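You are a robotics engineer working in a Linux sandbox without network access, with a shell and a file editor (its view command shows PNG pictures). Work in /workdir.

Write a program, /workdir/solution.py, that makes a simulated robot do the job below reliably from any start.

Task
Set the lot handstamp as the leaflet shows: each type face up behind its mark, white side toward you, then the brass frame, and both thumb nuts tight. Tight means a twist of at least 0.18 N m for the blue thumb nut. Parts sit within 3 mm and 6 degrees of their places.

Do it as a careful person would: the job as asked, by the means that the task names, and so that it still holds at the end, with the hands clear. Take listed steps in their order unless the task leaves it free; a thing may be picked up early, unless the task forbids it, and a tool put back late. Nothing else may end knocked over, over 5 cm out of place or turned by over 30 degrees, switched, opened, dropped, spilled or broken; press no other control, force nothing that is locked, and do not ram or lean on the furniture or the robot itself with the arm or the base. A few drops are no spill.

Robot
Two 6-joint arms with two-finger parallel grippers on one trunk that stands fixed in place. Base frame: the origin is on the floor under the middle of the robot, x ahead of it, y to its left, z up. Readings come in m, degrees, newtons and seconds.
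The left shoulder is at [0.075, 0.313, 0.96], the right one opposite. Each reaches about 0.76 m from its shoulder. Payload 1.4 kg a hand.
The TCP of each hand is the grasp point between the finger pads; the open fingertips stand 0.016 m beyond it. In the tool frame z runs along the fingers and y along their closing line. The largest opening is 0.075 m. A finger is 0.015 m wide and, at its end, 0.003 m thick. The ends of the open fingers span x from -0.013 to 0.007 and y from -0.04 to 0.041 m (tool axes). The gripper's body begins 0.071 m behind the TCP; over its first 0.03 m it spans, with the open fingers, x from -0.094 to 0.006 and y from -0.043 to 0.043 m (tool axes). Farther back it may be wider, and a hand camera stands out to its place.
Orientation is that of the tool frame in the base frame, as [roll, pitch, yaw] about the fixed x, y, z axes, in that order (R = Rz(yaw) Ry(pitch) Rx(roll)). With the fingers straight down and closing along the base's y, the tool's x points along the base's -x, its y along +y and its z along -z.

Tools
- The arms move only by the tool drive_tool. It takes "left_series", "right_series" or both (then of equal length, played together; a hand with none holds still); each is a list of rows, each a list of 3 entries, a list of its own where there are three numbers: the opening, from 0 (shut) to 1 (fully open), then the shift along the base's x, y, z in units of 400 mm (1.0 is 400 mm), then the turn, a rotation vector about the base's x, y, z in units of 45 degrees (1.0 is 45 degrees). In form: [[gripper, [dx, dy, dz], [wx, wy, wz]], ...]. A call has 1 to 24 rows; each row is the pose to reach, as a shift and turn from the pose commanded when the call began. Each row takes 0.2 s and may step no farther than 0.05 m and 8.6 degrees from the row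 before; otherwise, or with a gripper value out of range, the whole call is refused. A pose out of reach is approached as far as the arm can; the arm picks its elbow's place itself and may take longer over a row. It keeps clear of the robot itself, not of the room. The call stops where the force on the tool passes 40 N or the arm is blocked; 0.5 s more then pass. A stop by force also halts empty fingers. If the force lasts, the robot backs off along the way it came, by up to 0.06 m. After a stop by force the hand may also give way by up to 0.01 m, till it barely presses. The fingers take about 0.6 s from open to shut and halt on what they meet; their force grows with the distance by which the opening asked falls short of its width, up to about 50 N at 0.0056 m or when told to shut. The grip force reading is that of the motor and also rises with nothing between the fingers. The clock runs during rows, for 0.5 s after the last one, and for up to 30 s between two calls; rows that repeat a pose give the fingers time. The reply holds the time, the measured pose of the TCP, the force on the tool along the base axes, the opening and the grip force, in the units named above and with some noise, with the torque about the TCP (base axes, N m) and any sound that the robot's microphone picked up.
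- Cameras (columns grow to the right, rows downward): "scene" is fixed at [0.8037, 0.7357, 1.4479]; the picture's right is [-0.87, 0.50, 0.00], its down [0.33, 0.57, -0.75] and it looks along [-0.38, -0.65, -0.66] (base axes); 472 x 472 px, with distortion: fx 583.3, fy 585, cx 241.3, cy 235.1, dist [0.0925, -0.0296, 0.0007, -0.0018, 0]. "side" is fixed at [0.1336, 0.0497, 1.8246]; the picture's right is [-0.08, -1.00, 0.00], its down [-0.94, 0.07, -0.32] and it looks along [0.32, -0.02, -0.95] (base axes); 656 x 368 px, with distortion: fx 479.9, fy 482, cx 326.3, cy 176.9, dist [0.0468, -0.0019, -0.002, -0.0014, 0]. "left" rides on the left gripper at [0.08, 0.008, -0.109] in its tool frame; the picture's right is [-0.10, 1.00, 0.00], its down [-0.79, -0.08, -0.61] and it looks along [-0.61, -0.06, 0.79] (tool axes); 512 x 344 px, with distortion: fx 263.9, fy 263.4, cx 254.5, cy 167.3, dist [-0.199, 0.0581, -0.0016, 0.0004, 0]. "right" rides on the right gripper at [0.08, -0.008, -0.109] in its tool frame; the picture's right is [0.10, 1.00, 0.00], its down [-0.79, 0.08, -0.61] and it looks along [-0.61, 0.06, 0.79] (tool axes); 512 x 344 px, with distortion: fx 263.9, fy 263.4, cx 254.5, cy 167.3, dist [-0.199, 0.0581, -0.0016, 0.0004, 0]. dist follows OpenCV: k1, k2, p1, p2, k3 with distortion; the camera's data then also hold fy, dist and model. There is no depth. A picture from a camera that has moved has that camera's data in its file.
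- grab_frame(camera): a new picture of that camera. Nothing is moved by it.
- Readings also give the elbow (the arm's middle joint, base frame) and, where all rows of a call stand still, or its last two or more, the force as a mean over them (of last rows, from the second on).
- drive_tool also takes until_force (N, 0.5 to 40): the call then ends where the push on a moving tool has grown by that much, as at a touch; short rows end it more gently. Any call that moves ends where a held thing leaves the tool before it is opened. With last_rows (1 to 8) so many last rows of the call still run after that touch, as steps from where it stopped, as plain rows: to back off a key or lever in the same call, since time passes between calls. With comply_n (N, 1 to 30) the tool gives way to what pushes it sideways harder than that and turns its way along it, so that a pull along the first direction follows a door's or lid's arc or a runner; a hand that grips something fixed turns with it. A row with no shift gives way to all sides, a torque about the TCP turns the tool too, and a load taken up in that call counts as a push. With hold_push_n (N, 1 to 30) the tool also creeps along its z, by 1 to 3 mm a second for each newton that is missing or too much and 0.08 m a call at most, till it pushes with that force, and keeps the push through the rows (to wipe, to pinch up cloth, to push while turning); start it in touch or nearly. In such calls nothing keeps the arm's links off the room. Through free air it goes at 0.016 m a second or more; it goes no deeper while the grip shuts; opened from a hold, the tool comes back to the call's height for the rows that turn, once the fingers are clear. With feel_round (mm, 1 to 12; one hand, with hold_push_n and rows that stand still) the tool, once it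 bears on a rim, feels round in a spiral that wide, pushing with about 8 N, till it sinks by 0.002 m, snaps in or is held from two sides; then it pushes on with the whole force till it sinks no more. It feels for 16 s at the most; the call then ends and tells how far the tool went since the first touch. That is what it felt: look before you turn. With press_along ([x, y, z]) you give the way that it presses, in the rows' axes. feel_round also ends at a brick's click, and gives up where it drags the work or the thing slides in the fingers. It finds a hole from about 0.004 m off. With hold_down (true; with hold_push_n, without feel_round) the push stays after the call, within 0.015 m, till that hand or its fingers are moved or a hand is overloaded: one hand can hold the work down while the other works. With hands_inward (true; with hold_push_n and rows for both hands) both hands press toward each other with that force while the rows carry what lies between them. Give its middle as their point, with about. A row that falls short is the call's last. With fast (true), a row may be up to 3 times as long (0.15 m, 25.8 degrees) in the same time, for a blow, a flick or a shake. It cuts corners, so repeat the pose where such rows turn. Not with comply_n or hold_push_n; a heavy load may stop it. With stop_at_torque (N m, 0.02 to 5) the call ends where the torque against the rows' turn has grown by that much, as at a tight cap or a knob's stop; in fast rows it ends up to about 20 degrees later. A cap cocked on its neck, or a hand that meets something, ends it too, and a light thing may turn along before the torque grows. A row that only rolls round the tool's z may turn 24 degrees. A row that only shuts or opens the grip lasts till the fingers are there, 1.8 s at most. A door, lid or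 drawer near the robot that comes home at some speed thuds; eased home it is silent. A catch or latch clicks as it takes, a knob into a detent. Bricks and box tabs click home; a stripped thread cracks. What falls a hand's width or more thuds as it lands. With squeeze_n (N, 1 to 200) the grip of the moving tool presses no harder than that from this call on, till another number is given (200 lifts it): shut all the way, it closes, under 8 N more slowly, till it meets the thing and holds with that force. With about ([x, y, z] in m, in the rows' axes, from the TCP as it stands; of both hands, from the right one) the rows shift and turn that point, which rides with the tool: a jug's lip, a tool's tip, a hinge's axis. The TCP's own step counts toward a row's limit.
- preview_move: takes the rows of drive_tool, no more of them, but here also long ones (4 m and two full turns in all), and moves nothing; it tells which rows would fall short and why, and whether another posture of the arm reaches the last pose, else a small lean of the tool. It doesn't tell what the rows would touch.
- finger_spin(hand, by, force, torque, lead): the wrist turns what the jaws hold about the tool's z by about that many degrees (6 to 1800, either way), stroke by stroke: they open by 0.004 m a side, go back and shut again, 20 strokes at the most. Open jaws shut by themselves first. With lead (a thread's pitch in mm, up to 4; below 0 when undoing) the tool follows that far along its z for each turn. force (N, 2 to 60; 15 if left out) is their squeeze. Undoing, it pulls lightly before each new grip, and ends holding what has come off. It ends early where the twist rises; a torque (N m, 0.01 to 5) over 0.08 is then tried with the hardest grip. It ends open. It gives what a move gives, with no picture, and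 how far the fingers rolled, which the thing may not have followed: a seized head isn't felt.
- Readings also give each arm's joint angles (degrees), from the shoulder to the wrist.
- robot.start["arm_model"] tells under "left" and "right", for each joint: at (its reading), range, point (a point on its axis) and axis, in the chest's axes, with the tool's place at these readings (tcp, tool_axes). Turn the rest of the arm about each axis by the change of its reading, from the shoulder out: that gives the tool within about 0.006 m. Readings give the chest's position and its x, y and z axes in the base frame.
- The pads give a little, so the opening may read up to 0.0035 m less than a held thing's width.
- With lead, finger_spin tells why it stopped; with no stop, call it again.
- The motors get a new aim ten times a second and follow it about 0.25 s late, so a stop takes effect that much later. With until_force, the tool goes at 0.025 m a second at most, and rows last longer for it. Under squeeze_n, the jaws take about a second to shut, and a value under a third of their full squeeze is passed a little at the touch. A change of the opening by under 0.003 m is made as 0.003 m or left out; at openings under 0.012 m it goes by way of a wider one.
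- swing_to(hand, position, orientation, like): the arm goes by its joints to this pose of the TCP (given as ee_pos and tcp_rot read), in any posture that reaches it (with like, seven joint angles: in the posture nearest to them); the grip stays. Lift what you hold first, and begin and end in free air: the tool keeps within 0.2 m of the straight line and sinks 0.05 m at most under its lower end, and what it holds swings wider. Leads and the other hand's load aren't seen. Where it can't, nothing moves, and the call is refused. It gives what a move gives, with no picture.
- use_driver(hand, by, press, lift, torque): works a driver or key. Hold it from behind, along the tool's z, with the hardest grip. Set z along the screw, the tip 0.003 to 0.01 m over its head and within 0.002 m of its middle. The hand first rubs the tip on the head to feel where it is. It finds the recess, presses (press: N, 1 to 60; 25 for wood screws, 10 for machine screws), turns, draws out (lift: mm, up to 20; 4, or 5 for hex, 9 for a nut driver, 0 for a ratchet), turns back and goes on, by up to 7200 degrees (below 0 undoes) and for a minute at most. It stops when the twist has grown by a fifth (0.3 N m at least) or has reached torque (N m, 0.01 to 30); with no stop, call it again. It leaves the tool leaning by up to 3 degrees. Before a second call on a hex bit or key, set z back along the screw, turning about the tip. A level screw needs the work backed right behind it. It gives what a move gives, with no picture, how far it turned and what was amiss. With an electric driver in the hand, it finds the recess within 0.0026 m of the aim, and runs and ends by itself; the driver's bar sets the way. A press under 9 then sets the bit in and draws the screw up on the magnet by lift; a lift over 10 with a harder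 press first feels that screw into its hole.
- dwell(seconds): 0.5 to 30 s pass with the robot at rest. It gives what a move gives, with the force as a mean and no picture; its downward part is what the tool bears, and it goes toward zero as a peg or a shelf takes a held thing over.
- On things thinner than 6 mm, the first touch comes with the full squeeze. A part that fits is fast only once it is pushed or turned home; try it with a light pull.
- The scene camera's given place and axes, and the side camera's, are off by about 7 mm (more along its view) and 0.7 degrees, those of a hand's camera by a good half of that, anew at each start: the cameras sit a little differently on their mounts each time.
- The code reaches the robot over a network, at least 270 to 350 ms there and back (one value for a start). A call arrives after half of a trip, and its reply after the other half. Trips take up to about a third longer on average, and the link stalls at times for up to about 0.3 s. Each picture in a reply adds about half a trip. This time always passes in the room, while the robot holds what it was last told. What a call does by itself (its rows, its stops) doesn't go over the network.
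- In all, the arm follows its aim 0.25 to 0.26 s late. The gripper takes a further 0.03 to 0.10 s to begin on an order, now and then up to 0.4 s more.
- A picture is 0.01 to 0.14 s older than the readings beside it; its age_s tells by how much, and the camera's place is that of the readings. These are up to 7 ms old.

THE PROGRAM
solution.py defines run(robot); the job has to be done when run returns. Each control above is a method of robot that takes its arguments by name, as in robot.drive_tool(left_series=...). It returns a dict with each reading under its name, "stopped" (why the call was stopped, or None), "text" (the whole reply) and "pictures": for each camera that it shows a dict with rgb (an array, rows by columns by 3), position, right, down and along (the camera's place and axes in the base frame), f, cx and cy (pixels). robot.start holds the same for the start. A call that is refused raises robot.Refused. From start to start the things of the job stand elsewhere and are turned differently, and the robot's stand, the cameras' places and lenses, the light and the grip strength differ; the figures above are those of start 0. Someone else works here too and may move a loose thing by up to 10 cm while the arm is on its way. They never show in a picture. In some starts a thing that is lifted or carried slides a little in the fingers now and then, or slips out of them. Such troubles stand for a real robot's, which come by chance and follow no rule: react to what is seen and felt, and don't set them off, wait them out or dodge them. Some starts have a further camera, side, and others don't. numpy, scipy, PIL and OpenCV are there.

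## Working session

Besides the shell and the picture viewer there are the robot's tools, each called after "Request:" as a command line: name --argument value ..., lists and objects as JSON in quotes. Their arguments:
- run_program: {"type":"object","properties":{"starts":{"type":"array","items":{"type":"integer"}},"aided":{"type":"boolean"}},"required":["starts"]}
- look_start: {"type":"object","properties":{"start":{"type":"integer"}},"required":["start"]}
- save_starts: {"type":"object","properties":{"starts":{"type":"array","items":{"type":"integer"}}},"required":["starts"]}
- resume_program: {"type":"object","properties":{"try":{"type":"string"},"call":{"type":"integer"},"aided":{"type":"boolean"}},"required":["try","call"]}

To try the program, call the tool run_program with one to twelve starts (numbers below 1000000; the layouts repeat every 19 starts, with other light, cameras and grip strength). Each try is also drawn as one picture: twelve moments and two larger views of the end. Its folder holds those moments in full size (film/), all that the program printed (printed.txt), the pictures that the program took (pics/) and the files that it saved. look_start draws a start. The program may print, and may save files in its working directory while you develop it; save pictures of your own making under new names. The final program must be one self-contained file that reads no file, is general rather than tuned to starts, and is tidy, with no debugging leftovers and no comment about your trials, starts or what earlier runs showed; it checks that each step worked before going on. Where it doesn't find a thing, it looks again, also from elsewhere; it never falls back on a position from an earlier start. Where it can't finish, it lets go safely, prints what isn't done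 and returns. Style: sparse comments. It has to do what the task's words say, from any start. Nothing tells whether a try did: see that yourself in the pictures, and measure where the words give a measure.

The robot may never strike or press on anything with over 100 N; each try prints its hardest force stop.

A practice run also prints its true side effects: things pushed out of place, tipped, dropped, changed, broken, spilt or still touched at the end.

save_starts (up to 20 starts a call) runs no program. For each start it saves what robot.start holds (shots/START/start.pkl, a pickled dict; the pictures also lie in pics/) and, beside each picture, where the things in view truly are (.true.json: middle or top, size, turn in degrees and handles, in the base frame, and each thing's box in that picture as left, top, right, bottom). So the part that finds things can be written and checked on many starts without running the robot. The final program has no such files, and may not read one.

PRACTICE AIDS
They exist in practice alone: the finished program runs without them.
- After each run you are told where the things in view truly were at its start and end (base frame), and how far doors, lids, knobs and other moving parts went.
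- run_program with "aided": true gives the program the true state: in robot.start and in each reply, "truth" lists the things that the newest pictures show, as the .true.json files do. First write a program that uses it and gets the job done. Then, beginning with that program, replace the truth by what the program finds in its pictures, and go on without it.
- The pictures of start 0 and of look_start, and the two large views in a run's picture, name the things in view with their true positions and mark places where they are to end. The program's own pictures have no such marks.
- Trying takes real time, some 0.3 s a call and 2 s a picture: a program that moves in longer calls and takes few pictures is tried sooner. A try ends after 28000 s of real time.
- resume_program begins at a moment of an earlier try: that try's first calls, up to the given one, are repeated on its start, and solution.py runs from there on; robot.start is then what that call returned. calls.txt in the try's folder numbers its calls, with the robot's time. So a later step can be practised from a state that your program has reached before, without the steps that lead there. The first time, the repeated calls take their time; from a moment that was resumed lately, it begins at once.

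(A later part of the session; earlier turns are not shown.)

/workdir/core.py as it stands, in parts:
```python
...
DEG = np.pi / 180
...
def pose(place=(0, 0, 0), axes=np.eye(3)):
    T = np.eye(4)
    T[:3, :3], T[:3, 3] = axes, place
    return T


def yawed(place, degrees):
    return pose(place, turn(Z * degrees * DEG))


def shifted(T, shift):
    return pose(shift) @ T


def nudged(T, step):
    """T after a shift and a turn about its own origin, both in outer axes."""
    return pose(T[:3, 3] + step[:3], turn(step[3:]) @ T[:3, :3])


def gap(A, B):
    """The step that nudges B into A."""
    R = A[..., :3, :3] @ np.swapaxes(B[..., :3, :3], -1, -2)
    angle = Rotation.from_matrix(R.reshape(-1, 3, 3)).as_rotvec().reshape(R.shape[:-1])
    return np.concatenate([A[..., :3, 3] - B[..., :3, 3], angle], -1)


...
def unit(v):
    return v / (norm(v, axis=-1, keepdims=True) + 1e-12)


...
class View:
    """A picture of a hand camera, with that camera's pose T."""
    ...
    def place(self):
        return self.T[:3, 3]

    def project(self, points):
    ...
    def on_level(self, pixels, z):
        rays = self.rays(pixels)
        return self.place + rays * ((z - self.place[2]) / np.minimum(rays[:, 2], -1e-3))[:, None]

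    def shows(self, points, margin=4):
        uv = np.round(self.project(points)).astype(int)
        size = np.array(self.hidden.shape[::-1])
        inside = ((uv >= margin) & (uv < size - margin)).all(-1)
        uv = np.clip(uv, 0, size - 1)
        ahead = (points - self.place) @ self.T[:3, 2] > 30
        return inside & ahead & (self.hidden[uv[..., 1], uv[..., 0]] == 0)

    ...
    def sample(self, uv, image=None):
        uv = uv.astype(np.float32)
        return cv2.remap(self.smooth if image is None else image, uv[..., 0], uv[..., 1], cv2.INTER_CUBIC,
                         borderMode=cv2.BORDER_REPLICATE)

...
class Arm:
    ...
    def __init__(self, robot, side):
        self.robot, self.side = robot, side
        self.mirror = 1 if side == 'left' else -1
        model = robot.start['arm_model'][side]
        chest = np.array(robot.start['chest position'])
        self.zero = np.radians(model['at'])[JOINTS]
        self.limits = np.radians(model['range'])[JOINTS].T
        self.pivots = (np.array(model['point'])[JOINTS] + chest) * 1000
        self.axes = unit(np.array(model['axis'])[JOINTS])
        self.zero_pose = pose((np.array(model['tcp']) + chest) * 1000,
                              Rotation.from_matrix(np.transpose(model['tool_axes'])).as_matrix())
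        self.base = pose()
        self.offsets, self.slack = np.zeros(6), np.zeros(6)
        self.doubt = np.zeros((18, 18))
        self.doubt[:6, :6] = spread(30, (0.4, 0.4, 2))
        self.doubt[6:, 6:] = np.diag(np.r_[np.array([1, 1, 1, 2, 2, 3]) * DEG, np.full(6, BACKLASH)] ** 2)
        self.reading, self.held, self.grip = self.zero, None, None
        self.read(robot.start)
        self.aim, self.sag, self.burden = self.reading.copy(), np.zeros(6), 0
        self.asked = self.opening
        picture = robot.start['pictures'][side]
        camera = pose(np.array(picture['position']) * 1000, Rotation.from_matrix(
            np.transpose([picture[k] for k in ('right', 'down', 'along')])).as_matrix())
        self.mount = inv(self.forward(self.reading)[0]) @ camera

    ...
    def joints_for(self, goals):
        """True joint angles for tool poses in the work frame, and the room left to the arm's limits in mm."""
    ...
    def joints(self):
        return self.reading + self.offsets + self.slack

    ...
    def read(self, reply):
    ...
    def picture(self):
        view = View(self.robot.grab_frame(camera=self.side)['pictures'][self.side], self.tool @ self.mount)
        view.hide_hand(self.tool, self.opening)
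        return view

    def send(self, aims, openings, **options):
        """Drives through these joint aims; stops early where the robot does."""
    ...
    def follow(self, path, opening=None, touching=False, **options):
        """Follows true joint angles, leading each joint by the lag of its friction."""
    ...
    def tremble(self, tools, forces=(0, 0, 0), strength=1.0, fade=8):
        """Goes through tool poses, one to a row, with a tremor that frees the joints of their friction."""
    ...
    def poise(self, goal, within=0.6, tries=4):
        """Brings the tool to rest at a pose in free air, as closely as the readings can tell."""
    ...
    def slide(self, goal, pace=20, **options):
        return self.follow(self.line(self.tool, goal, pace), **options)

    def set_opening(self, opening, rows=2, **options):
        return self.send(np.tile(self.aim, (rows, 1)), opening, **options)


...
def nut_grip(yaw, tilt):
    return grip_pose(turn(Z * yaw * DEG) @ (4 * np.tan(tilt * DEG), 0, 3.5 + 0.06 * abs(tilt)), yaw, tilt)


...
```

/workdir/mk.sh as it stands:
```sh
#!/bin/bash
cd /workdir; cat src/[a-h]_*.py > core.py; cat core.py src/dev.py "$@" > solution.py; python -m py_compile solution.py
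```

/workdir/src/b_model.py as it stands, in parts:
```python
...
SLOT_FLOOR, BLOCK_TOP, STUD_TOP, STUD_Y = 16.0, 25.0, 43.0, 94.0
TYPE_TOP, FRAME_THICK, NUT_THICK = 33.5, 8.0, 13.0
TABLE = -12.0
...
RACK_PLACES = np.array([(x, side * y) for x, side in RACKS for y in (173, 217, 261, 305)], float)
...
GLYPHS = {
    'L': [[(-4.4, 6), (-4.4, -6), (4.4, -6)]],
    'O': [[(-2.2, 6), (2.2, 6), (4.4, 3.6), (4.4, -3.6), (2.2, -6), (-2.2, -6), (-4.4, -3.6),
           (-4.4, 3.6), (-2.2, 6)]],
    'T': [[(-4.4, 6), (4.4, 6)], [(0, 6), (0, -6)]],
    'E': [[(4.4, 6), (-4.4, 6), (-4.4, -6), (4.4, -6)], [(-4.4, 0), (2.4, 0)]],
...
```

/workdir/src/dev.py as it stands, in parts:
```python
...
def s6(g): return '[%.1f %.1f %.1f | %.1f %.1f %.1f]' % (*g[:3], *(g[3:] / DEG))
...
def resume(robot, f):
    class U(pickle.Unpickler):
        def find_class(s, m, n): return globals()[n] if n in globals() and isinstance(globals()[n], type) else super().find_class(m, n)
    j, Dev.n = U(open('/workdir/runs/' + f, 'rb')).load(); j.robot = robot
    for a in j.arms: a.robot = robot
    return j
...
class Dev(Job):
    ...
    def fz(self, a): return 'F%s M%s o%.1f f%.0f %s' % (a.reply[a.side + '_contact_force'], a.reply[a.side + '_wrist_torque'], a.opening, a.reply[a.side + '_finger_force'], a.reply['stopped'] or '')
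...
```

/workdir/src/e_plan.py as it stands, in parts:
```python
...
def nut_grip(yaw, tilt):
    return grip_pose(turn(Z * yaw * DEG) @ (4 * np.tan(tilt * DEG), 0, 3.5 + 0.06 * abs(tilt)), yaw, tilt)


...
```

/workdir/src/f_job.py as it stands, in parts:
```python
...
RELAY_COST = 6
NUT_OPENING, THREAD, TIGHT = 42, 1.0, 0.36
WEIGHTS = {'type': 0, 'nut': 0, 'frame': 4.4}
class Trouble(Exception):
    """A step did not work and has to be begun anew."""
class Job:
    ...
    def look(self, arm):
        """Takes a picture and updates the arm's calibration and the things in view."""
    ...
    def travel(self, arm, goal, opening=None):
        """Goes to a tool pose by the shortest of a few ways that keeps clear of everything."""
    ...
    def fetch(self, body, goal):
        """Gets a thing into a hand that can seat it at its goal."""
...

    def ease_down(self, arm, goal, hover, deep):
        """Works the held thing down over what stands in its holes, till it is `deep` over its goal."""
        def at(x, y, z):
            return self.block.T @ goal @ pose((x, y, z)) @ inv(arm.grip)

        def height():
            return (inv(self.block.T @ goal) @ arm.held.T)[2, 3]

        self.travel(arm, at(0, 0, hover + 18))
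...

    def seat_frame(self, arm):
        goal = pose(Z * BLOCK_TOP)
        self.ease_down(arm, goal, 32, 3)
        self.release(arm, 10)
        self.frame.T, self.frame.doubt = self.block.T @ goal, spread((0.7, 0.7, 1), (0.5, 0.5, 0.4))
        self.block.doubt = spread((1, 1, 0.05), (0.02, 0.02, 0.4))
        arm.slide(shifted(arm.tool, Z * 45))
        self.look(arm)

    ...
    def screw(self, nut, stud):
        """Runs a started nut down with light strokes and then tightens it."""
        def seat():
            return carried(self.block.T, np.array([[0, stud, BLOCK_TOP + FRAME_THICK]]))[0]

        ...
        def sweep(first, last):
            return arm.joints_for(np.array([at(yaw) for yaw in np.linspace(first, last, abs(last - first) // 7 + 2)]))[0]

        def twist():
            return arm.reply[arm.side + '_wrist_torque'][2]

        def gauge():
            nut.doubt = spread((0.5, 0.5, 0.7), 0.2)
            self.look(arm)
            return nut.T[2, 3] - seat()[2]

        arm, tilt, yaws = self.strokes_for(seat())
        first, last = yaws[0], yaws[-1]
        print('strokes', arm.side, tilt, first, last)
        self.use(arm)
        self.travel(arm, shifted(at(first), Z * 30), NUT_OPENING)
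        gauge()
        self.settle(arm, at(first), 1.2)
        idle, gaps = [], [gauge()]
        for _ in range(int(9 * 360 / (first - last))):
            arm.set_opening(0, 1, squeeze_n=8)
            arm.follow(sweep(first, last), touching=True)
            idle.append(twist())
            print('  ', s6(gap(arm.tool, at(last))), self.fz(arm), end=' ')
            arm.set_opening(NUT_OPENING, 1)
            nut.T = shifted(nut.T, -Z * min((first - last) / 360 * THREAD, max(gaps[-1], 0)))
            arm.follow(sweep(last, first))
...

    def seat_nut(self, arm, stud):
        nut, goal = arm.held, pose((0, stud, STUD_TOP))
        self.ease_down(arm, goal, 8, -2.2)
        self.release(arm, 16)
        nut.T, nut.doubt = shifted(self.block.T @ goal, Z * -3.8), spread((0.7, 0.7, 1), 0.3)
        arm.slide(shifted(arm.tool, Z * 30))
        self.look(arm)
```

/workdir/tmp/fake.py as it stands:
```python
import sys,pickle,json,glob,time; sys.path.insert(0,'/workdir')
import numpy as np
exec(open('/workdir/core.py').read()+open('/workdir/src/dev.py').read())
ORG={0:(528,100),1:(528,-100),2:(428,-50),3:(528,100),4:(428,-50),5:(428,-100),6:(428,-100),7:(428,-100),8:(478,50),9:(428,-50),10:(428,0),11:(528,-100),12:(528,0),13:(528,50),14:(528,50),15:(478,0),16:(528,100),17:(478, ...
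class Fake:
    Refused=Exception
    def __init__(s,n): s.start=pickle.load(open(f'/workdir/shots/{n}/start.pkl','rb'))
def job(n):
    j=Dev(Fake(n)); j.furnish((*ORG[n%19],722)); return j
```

```bash
cd /workdir && python - <<'EOF'
s=open('src/f_job.py').read()
a=s.index('    def ease_down'); b=s.index('    def seat_frame')
s=s[:a]+'''    def ease_down(self, arm, goal, ledges):
        """Works the held thing down to its goal on the block, past the ledges that it may land on."""
        def at(x, y, z):
            return self.block.T @ goal @ pose((x, y, z)) @ inv(arm.grip)

        def off():
            return (inv(self.block.T @ goal) @ arm.held.T)[:3, 3]

        def passes(top, below):
            arm.tremble([at(0, 0, z) for z in np.linspace(off()[2], top - 2, int(abs(off()[2] - top)) + 2)],
                        strength=0.8, fade=4)
            print('    down', s6(gap(arm.held.T, self.block.T @ goal)))
            centre, rows = np.zeros(2), np.arange(18)
            for radius in (0, 1.3, 2.2, 3, 1.7):
                if off()[2] < below:
                    break
                angles = rows * 0.5 + self.rng.uniform(0, 2 * np.pi)
                ring = centre + (radius * np.interp(rows, (0, 3, 15, 17), (0, 1, 1, 0)) * [np.cos(angles), np.sin(angles)]).T
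                push = np.minimum(rows / 3, 1) * (2 + 0.3 * arm.burden)
                arm.tremble([at(*xy, top - 2) for xy in ring], -push[:, None] * Z, 0.8, 5)
                centre = np.clip(centre - 0.6 * off()[:2], -3, 3)
                print('    ring', radius, s6(gap(arm.held.T, self.block.T @ goal)), self.fz(arm))
            return off()[2] < below

        hover = ledges[0][0] + 7
        self.travel(arm, at(0, 0, hover + 16))
        self.look(arm)
        for _ in range(6):
            for _ in range(2):
                arm.poise(at(0, 0, hover), tries=2)
                self.look(arm)
            if all(passes(*ledge) for ledge in ledges):
                self.look(arm)
                if off()[2] < ledges[-1][1] + 1:
                    return
            arm.tremble([at(0, 0, z) for z in np.linspace(off()[2], hover + 2, 12)], strength=0.7, fade=4)
        raise Trouble('the %s would not go on' % arm.held.name)

'''+s[b:]
s=s.replace("self.ease_down(arm, goal, 32, 3)","self.ease_down(arm, goal, [(24.5, 21), (18, 14.5), (0, 2.5)])")
s=s.replace("self.ease_down(arm, goal, 8, -2.2)","self.ease_down(arm, goal, [(0, -2.6)])")
a=s.index("        idle, gaps = [], [gauge()]"); b=s.index('    def seat_nut')
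s=s[:a]+'''        idle, height = [], gauge()
        for stroke in range(1, int(9 * 360 / (first - last))):
            arm.set_opening(0, 1, squeeze_n=25)
            arm.follow(sweep(first, last), touching=True)
            snug = stroke * (first - last) > 4 * 360 and (twist() > np.median(idle) + 0.1 or arm.reply['stopped'])
            idle.append(twist())
            print('  ', s6(gap(arm.tool, at(last))), self.fz(arm))
            arm.set_opening(NUT_OPENING, 1)
            nut.T = shifted(nut.T, -Z * np.clip(nut.T[2, 3] - seat()[2], 0, (first - last) / 360 * THREAD))
            arm.follow(sweep(last, first))
            if snug or stroke % int(np.ceil(400 / (first - last))) == 0:
                before, height = height, gauge()
                print('gap %.2f' % height, s6(gap(nut.T, pose(seat()))), self.found.get(nut))
                if height < 1.8 and (snug or height > before - 0.4):
                    break
        for squeeze in (40, 40, 200, 200):
            arm.set_opening(0, 1, squeeze_n=squeeze)
            felt = []
            for yaw in np.arange(first - 4, last, -4.0):
                arm.send(np.tile(arm.joints_for(at(yaw))[0] - arm.offsets - arm.slack + arm.sag, (2, 1)), 0)
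                felt.append(twist() - np.median(idle))
                if felt[-1] > TIGHT:
                    break
            print('   felt', np.round(felt, 2).tolist())
            if LOOSEN and felt[-1] > TIGHT:
                f2 = []
                for yaw in np.arange(yaw + 2, yaw + 80, 2.0):
                    if yaw > first: break
                    arm.send(np.tile(arm.joints_for(at(yaw))[0] - arm.offsets - arm.slack + arm.sag, (2, 1)), 0); f2.append((twist(), round(arm.opening, 1)))
                print('   undo', f2)
            arm.follow(arm.joints[None], touching=True)
            arm.set_opening(NUT_OPENING, 1)
            if felt[-1] > TIGHT:
                break
            arm.follow(sweep(last, first))
        arm.slide(shifted(arm.tool, Z * 30))
        print('   end gap', gauge())

'''+s[b:]
s=s.replace("42, 1.0, 0.36","42, 1.0, 0.4")
open('src/f_job.py','w').write(s)
EOF
cat > src/x8.py <<'EOF'
LOOSEN = True
def main(robot):
    j = resume(robot, '027_start10/on94.ck'); j.quiet = True
    j.screw(j.nuts[0], STUD_Y)
    nut = j.nuts[1]; stud = -STUD_Y; a = j.fetch(nut, j.block.T @ pose((0, stud, STUD_TOP - 4))); j.seat_nut(a, stud)
EOF
./mk.sh src/x8.py
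```

```text
(no output)
```

Request:
resume_program --try "027_start10" --call 275

```text
start 10: the program ran to its end; ended at 947 s after 225 calls; force stops 0; side effects: none; picture: runs/028_start10/film.png
truly, at the start (base frame, m): figure nine type middle [0.383, 0.305, 0.74], turned -90.0 degrees; figure two type middle [0.383, 0.217, 0.74], turned -90.0 degrees; letter l type middle [0.383, 0.173, 0.74], turned -90.0 degrees; figure three type middle [0.445, 0.261, 0.74], turned -90.0 degrees; figure seven type middle [0.445, 0.217, 0.74], turned -90.0 degrees; figure four type middle [0.445, 0.173, 0.74], turned -90.0 degrees; letter t type middle [0.383, -0.261, 0.74], turned -90.0 degrees; letter o type middle [0.383, -0.305, 0.74], turned -90.0 degrees; brass clamp frame middle [0.543, -0.213, 0.738], turned -90.0 degrees; blue thumb nut middle [0.448, -0.176, 0.728], turned 29.0 degrees; blue thumb nut middle [0.453, -0.265, 0.728], turned -90.0 degrees; letter f type middle [0.383, -0.173, 0.74], turned -90.0 degrees; stamp leaflet middle [0.56, 0.118, 0.867], turned -90.0 degrees; letter e type middle [0.383, 0.261, 0.74], turned -90.0 degrees; figure one type middle [0.383, -0.217, 0.74], turned -90.0 degrees; figure five type middle [0.445, 0.305, 0.74], turned -90.0 degrees
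truly, at the end (base frame, m): figure nine type middle [0.428, 0.036, 0.756], turned -90.0 degrees; figure two type middle [0.428, 0.022, 0.756], turned -90.0 degrees; letter l type middle [0.428, -0.047, 0.756], turned -90.0 degrees; figure three type middle [0.428, 0.05, 0.756], turned -90.0 degrees; figure seven type middle [0.428, 0.008, 0.756], turned -90.0 degrees; figure four type middle [0.428, -0.006, 0.756], turned -90.0 degrees; letter t type middle [0.428, -0.019, 0.756], turned -90.0 degrees; letter o type middle [0.428, -0.033, 0.756], turned -90.0 degrees; brass clamp frame middle [0.428, 0.001, 0.752], turned -90.0 degrees; blue thumb nut middle [0.428, 0.095, 0.762], turned -104.0 degrees; blue thumb nut middle [0.427, -0.093, 0.768], turned -112.0 degrees; letter f type middle [0.383, -0.173, 0.74], turned -90.0 degrees; handstamp block middle [0.428, 0.001, 0.744], turned -90.0 degrees; stamp board middle [0.494, 0.0, 0.722], turned -90.0 degrees; figure one type middle [0.383, -0.217, 0.74], turned -90.0 degrees; packing carton front flap middle [0.47, 0.465, 0.87], turned to 6.0 degrees (shut -90.0, open 60.0)
truly, parts that move: packing carton front flap turns from -90 (shut) to 60 (open) degrees: 6 at the start, 6 to 6 on the way, 6 at the end; packing carton left flap turns from -90 (shut) to 60 (open) degrees: 7 at the start, 7 to 7 on the way, 7 at the end; packing carton right flap turns from -90 (shut) to 60 (open) degrees: 5 at the start, 5 to 5 on the way, 5 at the end
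[0.01, -0.16, 0.07] o25.5 f26 
   [1.1 2.0 -1.2 | 0.5 -0.1 0.3] F[-1.1, 1.1, -1.7] M[0.04, -0.08, 0.05] o24.5 f22 
   [1.2 2.8 0.0 | 0.6 -0.0 0.4] F[-1.7, 2.3, -0.6] M[0.03, -0.12, 0.06] o25.2 f25 
gap 4.34 [0.5 0.5 4.3 | 0.0 -0.1 0.2] (np.int64(68), np.float64(1.0))
   [-0.3 0.9 -1.1 | 0.0 0.3 0.4] F[-0.6, 1.0, 0.4] M[0.07, 0.02, 0.04] o25.8 f26 
   [-0.5 -1.2 -0.5 | -0.0 0.2 0.4] F[-1.6, 0.2, -0.1] M[0.01, -0.2, 0.04] o25.8 f27 
   [-0.6 -0.6 -0.8 | 0.1 0.2 0.5] F[-1.2, 1.1, -0.6] M[0.0, -0.17, 0.05] o24.5 f24 
gap 2.84 [0.3 0.6 2.8 | 0.0 -0.1 0.2] (np.int64(74), np.float64(0.9261989357816304))
   [-1.3 -0.8 -0.9 | -0.2 0.5 0.5] F[-2.1, 0.6, 1.2] M[0.07, -0.01, 0.06] o25.2 f24 
   [-1.7 -2.0 0.4 | -0.4 0.4 0.2] F[0.2, 0.2, 0.0] M[0.06, -0.01, 0.04] o25.8 f26 
   [-1.6 -2.2 -0.3 | -0.3 0.2 0.2] F[-1.1, -0.4, 0.3] M[-0.01, -0.19, 0.04] o25.8 f26 
gap 1.32 [0.3 0.7 1.3 | 0.0 -0.1 0.2] (np.int64(78), np.float64(0.9671111090698654))
   [-1.1 -1.2 -0.1 | 0.2 0.5 0.2] F[-1.9, 0.8, -0.4] M[0.0, -0.15, 0.02] o24.5 f24 
   [-2.1 -2.2 1.0 | -0.5 0.6 0.2] F[-2.1, -0.3, 1.0] M[0.07, 0.04, 0.05] o25.2 f24 
   [-1.6 -1.5 -0.5 | -0.4 0.4 0.1] F[-0.1, -0.3, -2.7] M[0.06, -0.01, 0.05] o25.8 f26 
gap 0.03 [0.1 0.8 0.0 | 0.0 -0.1 0.2] (np.int64(77), np.float64(0.9668017077826794))
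   [-2.2 -1.9 0.3 | -0.1 0.5 0.5] F[-1.4, -0.3, -0.1] M[0.01, -0.15, 0.04] o25.8 f26 
   [-4.1 -20.9 2.6 | -4.1 1.4 12.2] F[0.8, -1.1, 0.4] M[0.02, 0.0, 0.0] o0.0 f42 stopped in row 24 (left hand): the held thing left the tool; the commanded pose is now the measured one
gap -0.05 [-0.0 0.7 -0.0 | 0.0 -0.1 0.2] (np.int64(76), np.float64(1.0))
   felt [0.26, 0.34, 0.23, 0.18, 0.12, -0.02, -0.08, 0.16, 0.2, 0.32, 0.36, 0.28, 0.32, 0.26, -0.08, -0.02, -0.0, -0.03, -0.02, -0.04, -0.02, -0.03, -0.0, 0.02, -0.03, -0.06, -0.02, 0.03, 0.01, -0.04, -0.04, -0.04, 0.03, -0.08, -0.02, -0.04, -0.02, -0.06, -0.02, -0.04, -0.06, -0.04]
   felt [0.29, 0.34, 0.34, 0.24, 0.24, 0.12, -0.0, -0.06, 0.06, 0.18, 0.32, 0.34, 0.36, 0.2, -0.03, -0.03, -0.03, -0.06, -0.06, -0.02, -0.06, -0.02, -0.02, -0.02, -0.02, -0.06, -0.04, -0.02, -0.02, -0.02, -0.02, -0.04, -0.06, -0.02, -0.0, -0.06, -0.02, -0.03, -0.0, -0.04, -0.04, -0.08]
   felt [0.4, 0.52]
   undo [(0.22, 24.8), (0.1, 24.8), (-0.03, 24.8), (0.01, 24.5)]
   end gap 0.05757286090118896
nut 1 right 0.0 [0.0 0.0 19.5 | 0.0 0.0 90.0] False
    down [1.8 1.1 0.4 | 0.1 -0.4 -0.2]
    ring 0 [-0.9 0.5 -4.3 | -0.0 0.1 -0.1] F[-2.3, -1.3, 0.1] M[0.05, -0.04, 0.03] o24.5 f21
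```

```bash
cd /workdir && cat runs/028_start10/printed.txt | sed 's/np.int64//g; s/np.float64//g' | cut -c1-700 | head -60
```

```text
strokes left 10 50 -120
   [-0.2 -0.4 -2.3 | -0.2 0.1 0.2] F[0.7, -0.3, -3.1] M[0.01, -0.16, 0.07] o25.5 f26 
   [1.1 2.0 -1.2 | 0.5 -0.1 0.3] F[-1.1, 1.1, -1.7] M[0.04, -0.08, 0.05] o24.5 f22 
   [1.2 2.8 0.0 | 0.6 -0.0 0.4] F[-1.7, 2.3, -0.6] M[0.03, -0.12, 0.06] o25.2 f25 
gap 4.34 [0.5 0.5 4.3 | 0.0 -0.1 0.2] ((68), (1.0))
   [-0.3 0.9 -1.1 | 0.0 0.3 0.4] F[-0.6, 1.0, 0.4] M[0.07, 0.02, 0.04] o25.8 f26 
   [-0.5 -1.2 -0.5 | -0.0 0.2 0.4] F[-1.6, 0.2, -0.1] M[0.01, -0.2, 0.04] o25.8 f27 
   [-0.6 -0.6 -0.8 | 0.1 0.2 0.5] F[-1.2, 1.1, -0.6] M[0.0, -0.17, 0.05] o24.5 f24 
gap 2.84 [0.3 0.6 2.8 | 0.0 -0.1 0.2] ((74), (0.9261989357816304))
   [-1.3 -0.8 -0.9 | -0.2 0.5 0.5] F[-2.1, 0.6, 1.2] M[0.07, -0.01, 0.06] o25.2 f24 
   [-1.7 -2.0 0.4 | -0.4 0.4 0.2] F[0.2, 0.2, 0.0] M[0.06, -0.01, 0.04] o25.8 f26 
   [-1.6 -2.2 -0.3 | -0.3 0.2 0.2] F[-1.1, -0.4, 0.3] M[-0.01, -0.19, 0.04] o25.8 f26 
gap 1.32 [0.3 0.7 1.3 | 0.0 -0.1 0.2] ((78), (0.9671111090698654))
   [-1.1 -1.2 -0.1 | 0.2 0.5 0.2] F[-1.9, 0.8, -0.4] M[0.0, -0.15, 0.02] o24.5 f24 
   [-2.1 -2.2 1.0 | -0.5 0.6 0.2] F[-2.1, -0.3, 1.0] M[0.07, 0.04, 0.05] o25.2 f24 
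   [-1.6 -1.5 -0.5 | -0.4 0.4 0.1] F[-0.1, -0.3, -2.7] M[0.06, -0.01, 0.05] o25.8 f26 
gap 0.03 [0.1 0.8 0.0 | 0.0 -0.1 0.2] ((77), (0.9668017077826794))
   [-2.2 -1.9 0.3 | -0.1 0.5 0.5] F[-1.4, -0.3, -0.1] M[0.01, -0.15, 0.04] o25.8 f26 
   [-4.1 -20.9 2.6 | -4.1 1.4 12.2] F[0.8, -1.1, 0.4] M[0.02, 0.0, 0.0] o0.0 f42 stopped in row 24 (left hand): the held thing left the tool; the commanded pose is now the measured one
gap -0.05 [-0.0 0.7 -0.0 | 0.0 -0.1 0.2] ((76), (1.0))
   felt [0.26, 0.34, 0.23, 0.18, 0.12, -0.02, -0.08, 0.16, 0.2, 0.32, 0.36, 0.28, 0.32, 0.26, -0.08, -0.02, -0.0, -0.03, -0.02, -0.04, -0.02, -0.03, -0.0, 0.02, -0.03, -0.06, -0.02, 0.03, 0.01, -0.04, -0.04, -0.04, 0.03, -0.08, -0.02, -0.04, -0.02, -0.06, -0.02, -0.04, -0.06, -0.04]
   felt [0.29, 0.34, 0.34, 0.24, 0.24, 0.12, -0.0, -0.06, 0.06, 0.18, 0.32, 0.34, 0.36, 0.2, -0.03, -0.03, -0.03, -0.06, -0.06, -0.02, -0.06, -0.02, -0.02, -0.02, -0.02, -0.06, -0.04, -0.02, -0.02, -0.02, -0.02, -0.04, -0.06, -0.02, -0.0, -0.06, -0.02, -0.03, -0.0, -0.04, -0.04, -0.08]
   felt [0.4, 0.52]
   undo [(0.22, 24.8), (0.1, 24.8), (-0.03, 24.8), (0.01, 24.5)]
   end gap 0.05757286090118896
nut 1 right 0.0 [0.0 0.0 19.5 | 0.0 0.0 90.0] False
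    down [1.8 1.1 0.4 | 0.1 -0.4 -0.2]
    ring 0 [-0.9 0.5 -4.3 | -0.0 0.1 -0.1] F[-2.3, -1.3, 0.1] M[0.05, -0.04, 0.03] o24.5 f21 
```

```bash
cd /workdir && cat > src/x6.py <<'EOF'
def main(robot):
    j = resume(robot, '023_start10/snug.ck'); a = j.arms[1]; b = j.nuts[0]; goal = j.block.T @ pose((0, -STUD_Y, STUD_TOP)); j.quiet = True
    for x in j.arms: x.burden = 0
    tilt = 25
    at = lambda yaw: pose(b.T[:3, 3]) @ nut_grip(yaw, tilt)
    def step(y):
        a.send(np.tile(a.joints_for(at(y))[0] - a.offsets - a.slack + a.sag, (2, 1)), 0)
        return a.reply['right_wrist_torque'][2]
    y = 50
    for lim in (0.4, 0.25):
        a.set_opening(0, squeeze_n=200); f = []
        while y > -10:
            y -= 2.5; f.append((y, step(y), round(a.opening, 1)))
            if f[-1][1] > lim: break
        print('tight', f)
        a.follow(a.joints[None], touching=True); a.set_opening(42); a.poise(at(y)); a.robot.dwell(seconds=5)
        a.set_opening(0, squeeze_n=200); f = []
        while y < 78:
            y += 2; f.append((y, step(y), round(a.opening, 1)))
        print('undo', f)
        a.follow(a.joints[None], touching=True); a.set_opening(42); a.poise(at(y))
EOF
./mk.sh src/x6.py
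```

```text
(no output)
```

Request:
resume_program --try "023_start10" --call 154

```text
start 10: the program ran to its end; ended at 531 s after 112 calls; force stops 0; side effects: none; picture: runs/029_start10/film.png
truly, at the start (base frame, m): figure nine type middle [0.383, 0.305, 0.74], turned -90.0 degrees; figure two type middle [0.383, 0.217, 0.74], turned -90.0 degrees; letter l type middle [0.383, 0.173, 0.74], turned -90.0 degrees; figure three type middle [0.445, 0.261, 0.74], turned -90.0 degrees; figure seven type middle [0.445, 0.217, 0.74], turned -90.0 degrees; figure four type middle [0.445, 0.173, 0.74], turned -90.0 degrees; letter t type middle [0.383, -0.261, 0.74], turned -90.0 degrees; letter o type middle [0.383, -0.305, 0.74], turned -90.0 degrees; brass clamp frame middle [0.543, -0.213, 0.738], turned -90.0 degrees; blue thumb nut middle [0.448, -0.176, 0.728], turned 29.0 degrees; blue thumb nut middle [0.453, -0.265, 0.728], turned -90.0 degrees; letter f type middle [0.383, -0.173, 0.74], turned -90.0 degrees; stamp leaflet middle [0.56, 0.118, 0.867], turned -90.0 degrees; letter e type middle [0.383, 0.261, 0.74], turned -90.0 degrees; figure one type middle [0.383, -0.217, 0.74], turned -90.0 degrees; figure five type middle [0.445, 0.305, 0.74], turned -90.0 degrees
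truly, at the end (base frame, m): figure nine type middle [0.383, 0.305, 0.74], turned -90.0 degrees; figure two type middle [0.383, 0.217, 0.74], turned -90.0 degrees; letter l type middle [0.383, 0.173, 0.74], turned -90.0 degrees; figure three type middle [0.445, 0.261, 0.74], turned -90.0 degrees; figure seven type middle [0.445, 0.217, 0.74], turned -90.0 degrees; figure four type middle [0.445, 0.173, 0.74], turned -90.0 degrees; letter t type middle [0.383, -0.261, 0.74], turned -90.0 degrees; letter o type middle [0.383, -0.305, 0.74], turned -90.0 degrees; brass clamp frame middle [0.543, -0.213, 0.738], turned -90.0 degrees; blue thumb nut middle [0.427, -0.095, 0.762], turned 57.0 degrees; blue thumb nut middle [0.453, -0.265, 0.728], turned -90.0 degrees; letter f type middle [0.383, -0.173, 0.74], turned -90.0 degrees; handstamp block middle [0.427, -0.001, 0.744], turned -90.0 degrees; stamp board middle [0.494, 0.0, 0.722], turned -90.0 degrees; figure one type middle [0.383, -0.217, 0.74], turned -90.0 degrees; paper strip middle [0.665, -0.117, 0.711], its own corners [[0.645, -0.112, 0.71], [0.682, -0.127, 0.71], [0.685, -0.122, 0.71], [0.648, -0.107, 0.71]], 100% lying open
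truly, parts that move: packing carton front flap turns from -90 (shut) to 60 (open) degrees: 6 at the start, 6 to 6 on the way, 6 at the end
tight [(47.5, 0.14, 25.5), (45.0, 0.19, 25.5), (42.5, 0.18, 25.2), (40.0, 0.15, 25.2), (37.5, -0.01, 24.5), (35.0, 0.08, 24.1), (32.5, 0.17, 24.1), (30.0, 0.24, 24.1), (27.5, 0.22, 24.1), (25.0, 0.19, 24.1), (22.5, 0.22, 24.1), (20.0, 0.44, 24.1)]
undo [(22.0, -0.11, 24.1), (24.0, -0.2, 24.1), (26.0, -0.2, 24.1), (28.0, -0.23, 24.1), (30.0, -0.24, 24.1), (32.0, -0.21, 24.1), (34.0, -0.17, 24.1), (36.0, -0.2, 24.1), (38.0, -0.2, 24.1), (40.0, -0.14, 24.1), (42.0, -0.11, 24.1), (44.0, -0.13, 24.1), (46.0, -0.1, 24.1), (48.0, -0.06, 24.1), (50.0, -0.1, 24.1), (52.0, -0.06, 24.1), (54.0, -0.02, 24.1), (56.0, -0.04, 24.1), (58.0, -0.02, 24.1), (60.0, -0.03, 24.1), (62.0, -0.04, 24.1), (64.0, -0.08, 24.1), (66.0, -0.01, 24.1), (68.0, -0.06, 24.1), (70.0, -0.03, 24.1), (72.0, -0.08, 24.1), (74.0, -0.04, 24.1), (76.0, -0.06, 24.1), (78.0, -0.04, 24.1)]
tight [(75.5, 0.01, 24.1), (73.0, 0.02, 24.1), (70.5, 0.03, 24.1), (68.0, 0.05, 24.1), (65.5, 0.06, 24.1), (63.0, 0.02, 24.1), (60.5, 0.0, 24.1), (58.0, 0.05, 24.1), (55.5, 0.05, 24.1), (53.0, 0.02, 24.1), (50.5, 0.04, 24.1), (48.0, 0.06, 24.1), (45.5, 0.12, 24.1), (43.0, 0.12, 24.1), (40.5, 0.12, 24.1), (38.0, 0.16, 24.1), (35.5, 0.16, 24.1), (33.0, 0.18, 24.1), (30.5, 0.2, 24.1), (28.0, 0.24, 24.1), (25.5, 0.29, 24.1)]
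undo [(27.5, -0.06, 24.1), (29.5, -0.2, 24.1), (31.5, -0.27, 24.1), (33.5, -0.18, 24.1), (35.5, -0.18, 24.1), (37.5, -0.14, 24.1), (39.5, -0.19, 24.1), (41.5, -0.1, 24.1), (43.5, -0.16, 24.1), (45.5, -0.09, 24.1), (47.5, -0.12, 24.1), (49.5, -0.05, 24.1), (51.5, -0.07, 24.1), (53.5, -0.06, 24.1), (55.5, -0.03, 24.1), (57.5, -0.05, 24.1), (59.5, -0.02, 24.1), (61.5, 0.01, 24.1), (63.5, -0.03, 24.1), (65.5, -0.03, 24.1), (67.5, -0.06, 24.1), (69.5, -0.04, 24.1), (71.5, -0.03, 24.1), (73.5, -0.04, 24.1), (75.5, -0.05, 24.1), (77.5, -0.02, 24.1), (79.5, -0.04, 24.1)]
```

```bash
cd /workdir && cat runs/029_start10/printed.txt | sed 's/np.int64//g; s/np.float64//g; s/[()]//g'
```

```text
tight [47.5, 0.14, 25.5, 45.0, 0.19, 25.5, 42.5, 0.18, 25.2, 40.0, 0.15, 25.2, 37.5, -0.01, 24.5, 35.0, 0.08, 24.1, 32.5, 0.17, 24.1, 30.0, 0.24, 24.1, 27.5, 0.22, 24.1, 25.0, 0.19, 24.1, 22.5, 0.22, 24.1, 20.0, 0.44, 24.1]
undo [22.0, -0.11, 24.1, 24.0, -0.2, 24.1, 26.0, -0.2, 24.1, 28.0, -0.23, 24.1, 30.0, -0.24, 24.1, 32.0, -0.21, 24.1, 34.0, -0.17, 24.1, 36.0, -0.2, 24.1, 38.0, -0.2, 24.1, 40.0, -0.14, 24.1, 42.0, -0.11, 24.1, 44.0, -0.13, 24.1, 46.0, -0.1, 24.1, 48.0, -0.06, 24.1, 50.0, -0.1, 24.1, 52.0, -0.06, 24.1, 54.0, -0.02, 24.1, 56.0, -0.04, 24.1, 58.0, -0.02, 24.1, 60.0, -0.03, 24.1, 62.0, -0.04, 24.1, 64.0, -0.08, 24.1, 66.0, -0.01, 24.1, 68.0, -0.06, 24.1, 70.0, -0.03, 24.1, 72.0, -0.08, 24.1, 74.0, -0.04, 24.1, 76.0, -0.06, 24.1, 78.0, -0.04, 24.1]
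tight [75.5, 0.01, 24.1, 73.0, 0.02, 24.1, 70.5, 0.03, 24.1, 68.0, 0.05, 24.1, 65.5, 0.06, 24.1, 63.0, 0.02, 24.1, 60.5, 0.0, 24.1, 58.0, 0.05, 24.1, 55.5, 0.05, 24.1, 53.0, 0.02, 24.1, 50.5, 0.04, 24.1, 48.0, 0.06, 24.1, 45.5, 0.12, 24.1, 43.0, 0.12, 24.1, 40.5, 0.12, 24.1, 38.0, 0.16, 24.1, 35.5, 0.16, 24.1, 33.0, 0.18, 24.1, 30.5, 0.2, 24.1, 28.0, 0.24, 24.1, 25.5, 0.29, 24.1]
undo [27.5, -0.06, 24.1, 29.5, -0.2, 24.1, 31.5, -0.27, 24.1, 33.5, -0.18, 24.1, 35.5, -0.18, 24.1, 37.5, -0.14, 24.1, 39.5, -0.19, 24.1, 41.5, -0.1, 24.1, 43.5, -0.16, 24.1, 45.5, -0.09, 24.1, 47.5, -0.12, 24.1, 49.5, -0.05, 24.1, 51.5, -0.07, 24.1, 53.5, -0.06, 24.1, 55.5, -0.03, 24.1, 57.5, -0.05, 24.1, 59.5, -0.02, 24.1, 61.5, 0.01, 24.1, 63.5, -0.03, 24.1, 65.5, -0.03, 24.1, 67.5, -0.06, 24.1, 69.5, -0.04, 24.1, 71.5, -0.03, 24.1, 73.5, -0.04, 24.1, 75.5, -0.05, 24.1, 77.5, -0.02, 24.1, 79.5, -0.04, 24.1]
```

```bash
cd /workdir && cat > src/c_vision2.py <<'EOF'
# ----------------------------------------------------------------- finding

def camera_pose(picture):
    axes = np.transpose([picture[k] for k in ('right', 'down', 'along')])
    return pose(np.array(picture['position']) * 1000, Rotation.from_matrix(axes).as_matrix())


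def hues(view):
    """How red, blue and brassy each pixel is."""
    r, g, b = np.moveaxis(np.log(view.smooth + 10), -1, 0)
    return r - g - 0.35 * np.maximum(g - b, 0), b - r, g - b


def red_spots(view, most=50):
    """Pixels of the small red patches that may be type faces."""
    red = cv2.GaussianBlur(hues(view)[0], (0, 0), max(3 * view.focal[0] / view.range, 1))
    size = int(12 * view.focal[0] / view.range) * 2 + 1
    rise = cv2.morphologyEx(red, cv2.MORPH_TOPHAT, np.ones((2 * size + 1,) * 2))
    peak = (rise >= cv2.dilate(rise, np.ones((size, size)))) & (rise > 0.1) & (view.hidden == 0)
    rows, columns = np.nonzero(peak & (red > np.median(red) + 0.08))
    return np.c_[columns, rows][np.argsort(-rise[rows, columns])[:most]].astype(float)


def find_board(view, level=750):
    """How many rack places a picture shows filled, and the work frame that this gives."""
    view.range = (view.place[2] - level) / max(-view.T[2, 2], 0.4)
    pixels = red_spots(view)
    if len(pixels) < 4:
        return 0, None
    spots = (view.on_level(pixels, level) - view.place)[:, :2] @ (1, 1j)
    places = RACK_PLACES @ (1, 1j)
    a, b = np.nonzero(np.triu(np.abs(places - places[:, None]) > 80))
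    scale = (spots - spots[:, None])[..., None] / (places[b] - places[a])
    i, k, pair = np.nonzero((np.abs(np.abs(scale) - 1) < 0.15) & (np.abs(np.angle(scale)) < 30 * DEG))
    if not len(i):
        return 0, None
    guesses = spots[i, None] + scale[i, k, pair][:, None] * (places - places[a[pair], None])
    misses = np.abs(guesses[..., None] - spots)
    best = np.maximum(1 - (misses.min(2) / 14) ** 2, 0).sum(1).argmax()
    filled = misses[best].min(1) < 10
    scale, middle = np.polyfit(places[filled], spots[misses[best].argmin(1)[filled]], 1)
    origin = view.place + np.array([middle.real, middle.imag, level - view.place[2]]) / abs(scale) - FACE * Z
    both_sides = np.ptp(RACK_PLACES[filled, 1]) > 300
    return filled.sum() * (1 if both_sides else 0.6), yawed(origin, np.angle(scale) / DEG)


def camera_guesses(view, doubt, marks, most=8):
    """Camera poses that put some expected type faces onto red patches."""
    expected, view.range = view.T, 250
    spots, guesses = red_spots(view, 20), []
    marks = marks[view.shows(marks, -60)]
    if not len(spots) or not len(marks):
        return []
    uv = view.project(marks)
    rates = []
    for step in np.diag([0.1] * 3 + [1e-3] * 3):
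        view.T = nudged(expected, step)
        rates.append((view.project(marks) - uv) / step.sum())
    view.T, J = expected, np.stack(rates, -1)
    for first in itertools.product(range(len(marks)), range(len(spots))):
        step, C, merit, pair, free = np.zeros(6), doubt, 0, first, np.ones((len(marks), len(spots)), bool)
        while True:
            miss = spots - (uv + J @ step)[:, None]
            S = inv(J @ C @ np.swapaxes(J, 1, 2) + 9 * np.eye(2))
            surprise = np.where(free, np.einsum('mni,mij,mnj->mn', miss, S, miss), np.inf)
            m, n = pair or np.unravel_index(surprise.argmin(), surprise.shape)
            if surprise[m, n] > 14:
                break
            gain = C @ J[m].T @ S[m]
            step, C, merit = step + gain @ miss[m, n], C - gain @ J[m] @ C, merit + 14 - surprise[m, n]
            pair, free[m], free[:, n] = None, False, False
        if merit:
            guesses.append((-round(merit, 1), len(guesses), nudged(expected, step)))
    return [T for _, _, T in sorted({g[0]: g for g in guesses}.values())[:most]]


FACE_GRID = np.array(list(itertools.product(np.arange(-7.6, 7.7, 0.8), np.arange(-6.4, 6.5, 0.8))))


def standard(values):
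    return unit(values - values.mean(-1, keepdims=True))


@functools.cache
def face_patterns(blur):
    patterns = []
    for strokes in GLYPHS.values():
        canvas = np.zeros((240, 240), np.uint8)
        cv2.polylines(canvas, [np.round(np.array(s) * 10 + 120).astype(np.int32) for s in strokes], False, 255, 20)
        canvas = cv2.GaussianBlur(canvas.astype(float), (0, 0), blur * 10)
        patterns.append(canvas[tuple(np.round(FACE_GRID * 10 + 120).astype(int).T)])
    return standard(np.array(patterns))


def read_face(view, place, yaws=range(0, 360, 5), reach=4):
    """How well each glyph fits a level face near a place, with the type's pose for each."""
    axis = np.arange(-18, 18.1, 0.25)
    plane = place + np.stack([*np.meshgrid(axis, axis, indexing='ij'), np.zeros((len(axis),) * 2)], -1)
    red = view.sample(view.project(plane), view.smooth[..., 0] - view.smooth[..., 1])
    blur = round(0.3 + 0.7 * norm(place - view.place) / view.focal[0], 1)
    turns = np.exp(1j * np.radians(yaws))[:, None]
    shifts = np.array([complex(*s) for s in itertools.product(np.arange(-reach, reach + 0.1, 0.75), repeat=2)])
    spots = np.round((turns[:, None] * (FACE_GRID @ (1, 1j)) + shifts[:, None] + 18 + 18j) * 4)
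    fits = standard(red[spots.real.astype(int), spots.imag.astype(int)]) @ face_patterns(blur).T
    fits = fits.reshape(-1, len(GLYPHS))
    k, s = np.divmod(fits.argmax(0), len(shifts))
    return fits.max(0), [yawed(place + (shifts[b].real, shifts[b].imag, -FACE), yaws[a]) for a, b in zip(k, s)]


EOF
python - <<'EOF'
s=open('/workdir/src/b_model.py').read()
s=s.replace("TYPE_TOP, FRAME_THICK, NUT_THICK = 33.5, 8.0, 13.0","TYPE_TOP, FACE, FRAME_THICK, NUT_THICK = 33.5, 34.7, 8.0, 13.0")
open('/workdir/src/b_model.py','w').write(s)
s=open('/workdir/src/e_plan.py').read()
s=s.replace("(4 * np.tan(tilt * DEG), 0, 3.5 + 0.06 * abs(tilt))","(4 * np.tan(tilt * DEG) - 3, 0, 3 + 0.06 * abs(tilt))")
open('/workdir/src/e_plan.py','w').write(s)
EOF
./mk.sh src/x6.py; cat > tmp/b1.py <<'EOF'
exec(open('/workdir/tmp/fake.py').read())
import os
for n in sorted(int(d) for d in os.listdir('/workdir/shots')):
    st=Fake(n).start; out=[]; t=time.time()
    for c,p in st['pictures'].items():
        v=View(p,camera_pose(p)); k,T=find_board(v)
        out.append('%s %.1f %s'%(c,k,'' if T is None or k<4 else '[%d %d %d %.0f]'%(*(T[:3,3]-(*ORG[n%19],722)),np.degrees(np.arctan2(T[1,0],T[0,0])))))
    print(n,' | '.join(out),'%.1f'%(time.time()-t))
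EOF
python tmp/b1.py
```

```text
0 scene 12.0 [8 0 -26 1] | right 2.4  | left 5.0 [-36 93 15 -4] | side 12.0 [1 8 -4 0] 0.1
1 scene 12.0 [-4 0 5 0] | right 1.8  | left 4.8 [20 17 4 1] | side 12.0 [1 1 -1 0] 0.1
2 scene 12.0 [12 -1 0 -0] | right 5.0 [23 -10 -32 0] | left 10.0 [4 -12 5 -0] | side 11.0 [-3 7 5 0] 0.1
3 scene 10.0 [14 -12 -3 -1] | right 1.8  | left 2.4  | side 12.0 [4 6 13 1] 0.0
4 scene 11.0 [7 6 -3 0] | right 10.0 [3 -9 -16 2] | left 4.2 [0 9 4 2] | side 8.0 [-7 11 15 1] 0.0
5 scene 11.0 [10 4 6 0] | right 8.0 [-10 1 -3 -0] | left 4.2 [-21 14 6 -5] | side 10.0 [-9 -1 -3 -0] 0.0
6 scene 12.0 [6 4 9 -0] | right 2.4  | left 4.8 [-44 -3 1 -4] | side 9.0 [2 -5 -5 -0] 0.0
7 scene 12.0 [9 8 -7 -0] | right 12.0 [-7 -12 -11 -4] | left 4.2 [-7 -8 -13 -1] | side 10.0 [7 -7 -17 -0] 0.0
8 scene 11.0 [-3 -6 -2 1] | right 2.4  | left 10.0 [9 -7 9 0] | side 10.0 [10 -4 -7 -0] 0.0
9 scene 12.0 [-3 16 4 -0] | right 12.0 [20 -1 2 -3] | left 4.8 [-2 -1 0 1] | side 11.0 [-15 -3 12 -0] 0.1
10 scene 12.0 [5 -5 -21 0] | right 10.0 [4 15 17 -4] | left 10.0 [12 -3 4 4] | side 11.0 [5 5 -6 -0] 0.1
11 scene 11.0 [2 -6 3 0] | right 4.0 [43 -63 -6 -5] | left 3.6  | side 12.0 [2 -4 -2 0] 0.0
12 scene 12.0 [2 13 9 -0] | right 4.0 [140 -187 24 0] | left 3.6  | side 9.0 [3 1 -2 0] 0.0
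13 scene 12.0 [-17 -4 12 0] | right 2.4  | left 4.0 [-2 11 -24 3] | side 12.0 [2 -9 12 0] 0.0
14 scene 11.0 [8 -1 11 0] | right 5.0 [32 -19 -5 -3] | left 3.0  | side 12.0 [6 -2 -6 -0] 0.1
15 scene 12.0 [-11 -13 5 1] | right 2.4  | left 8.0 [26 -24 7 4] | side 12.0 [13 1 -10 -0] 0.1
16 scene 11.0 [-6 -9 5 -0] | right 2.4  | left 4.0 [-66 477 23 -2] | side 11.0 [4 3 3 -0] 0.1
17 scene 12.0 [20 -4 -16 0] | right 2.4  | left 3.0  | side 12.0 [2 -5 0 0] 0.1
18 scene 12.0 [17 -8 -5 -0] | right 2.4  | left 2.4  | side 10.0 [3 0 0 -0] 0.0
```

Request:
save_starts --starts '[100,101,102,103,104,105,106,107,108,109,110,111,112,113,114,115,116,117,118,119]'

```text
shots/100: start.pkl, pics/000_scene.true.json, pics/000_right.true.json, pics/000_left.true.json, pics/000_side.true.json
shots/101: start.pkl, pics/000_scene.true.json, pics/000_right.true.json, pics/000_left.true.json, pics/000_side.true.json
shots/102: start.pkl, pics/000_scene.true.json, pics/000_right.true.json, pics/000_left.true.json, pics/000_side.true.json
shots/103: start.pkl, pics/000_scene.true.json, pics/000_right.true.json, pics/000_left.true.json, pics/000_side.true.json
shots/104: start.pkl, pics/000_scene.true.json, pics/000_right.true.json, pics/000_left.true.json, pics/000_side.true.json
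shots/105: start.pkl, pics/000_scene.true.json, pics/000_right.true.json, pics/000_left.true.json, pics/000_side.true.json
shots/106: start.pkl, pics/000_scene.true.json, pics/000_right.true.json, pics/000_left.true.json, pics/000_side.true.json
shots/107: start.pkl, pics/000_scene.true.json, pics/000_right.true.json, pics/000_left.true.json, pics/000_side.true.json
shots/108: start.pkl, pics/000_scene.true.json, pics/000_right.true.json, pics/000_left.true.json, pics/000_side.true.json
shots/109: start.pkl, pics/000_scene.true.json, pics/000_right.true.json, pics/000_left.true.json, pics/000_side.true.json
shots/110: start.pkl, pics/000_scene.true.json, pics/000_right.true.json, pics/000_left.true.json, pics/000_side.true.json
shots/111: start.pkl, pics/000_scene.true.json, pics/000_right.true.json, pics/000_left.true.json, pics/000_side.true.json
shots/112: start.pkl, pics/000_scene.true.json, pics/000_right.true.json, pics/000_left.true.json, pics/000_side.true.json
shots/113: start.pkl, pics/000_scene.true.json, pics/000_right.true.json, pics/000_left.true.json, pics/000_side.true.json
shots/114: start.pkl, pics/000_scene.true.json, pics/000_right.true.json, pics/000_left.true.json, pics/000_side.true.json
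shots/115: start.pkl, pics/000_scene.true.json, pics/000_right.true.json, pics/000_left.true.json, pics/000_side.true.json
shots/116: start.pkl, pics/000_scene.true.json, pics/000_right.true.json, pics/000_left.true.json, pics/000_side.true.json
shots/117: start.pkl, pics/000_scene.true.json, pics/000_right.true.json, pics/000_left.true.json, pics/000_side.true.json
shots/118: start.pkl, pics/000_scene.true.json, pics/000_right.true.json, pics/000_left.true.json, pics/000_side.true.json
shots/119: start.pkl, pics/000_scene.true.json, pics/000_right.true.json, pics/000_left.true.json, pics/000_side.true.json
```

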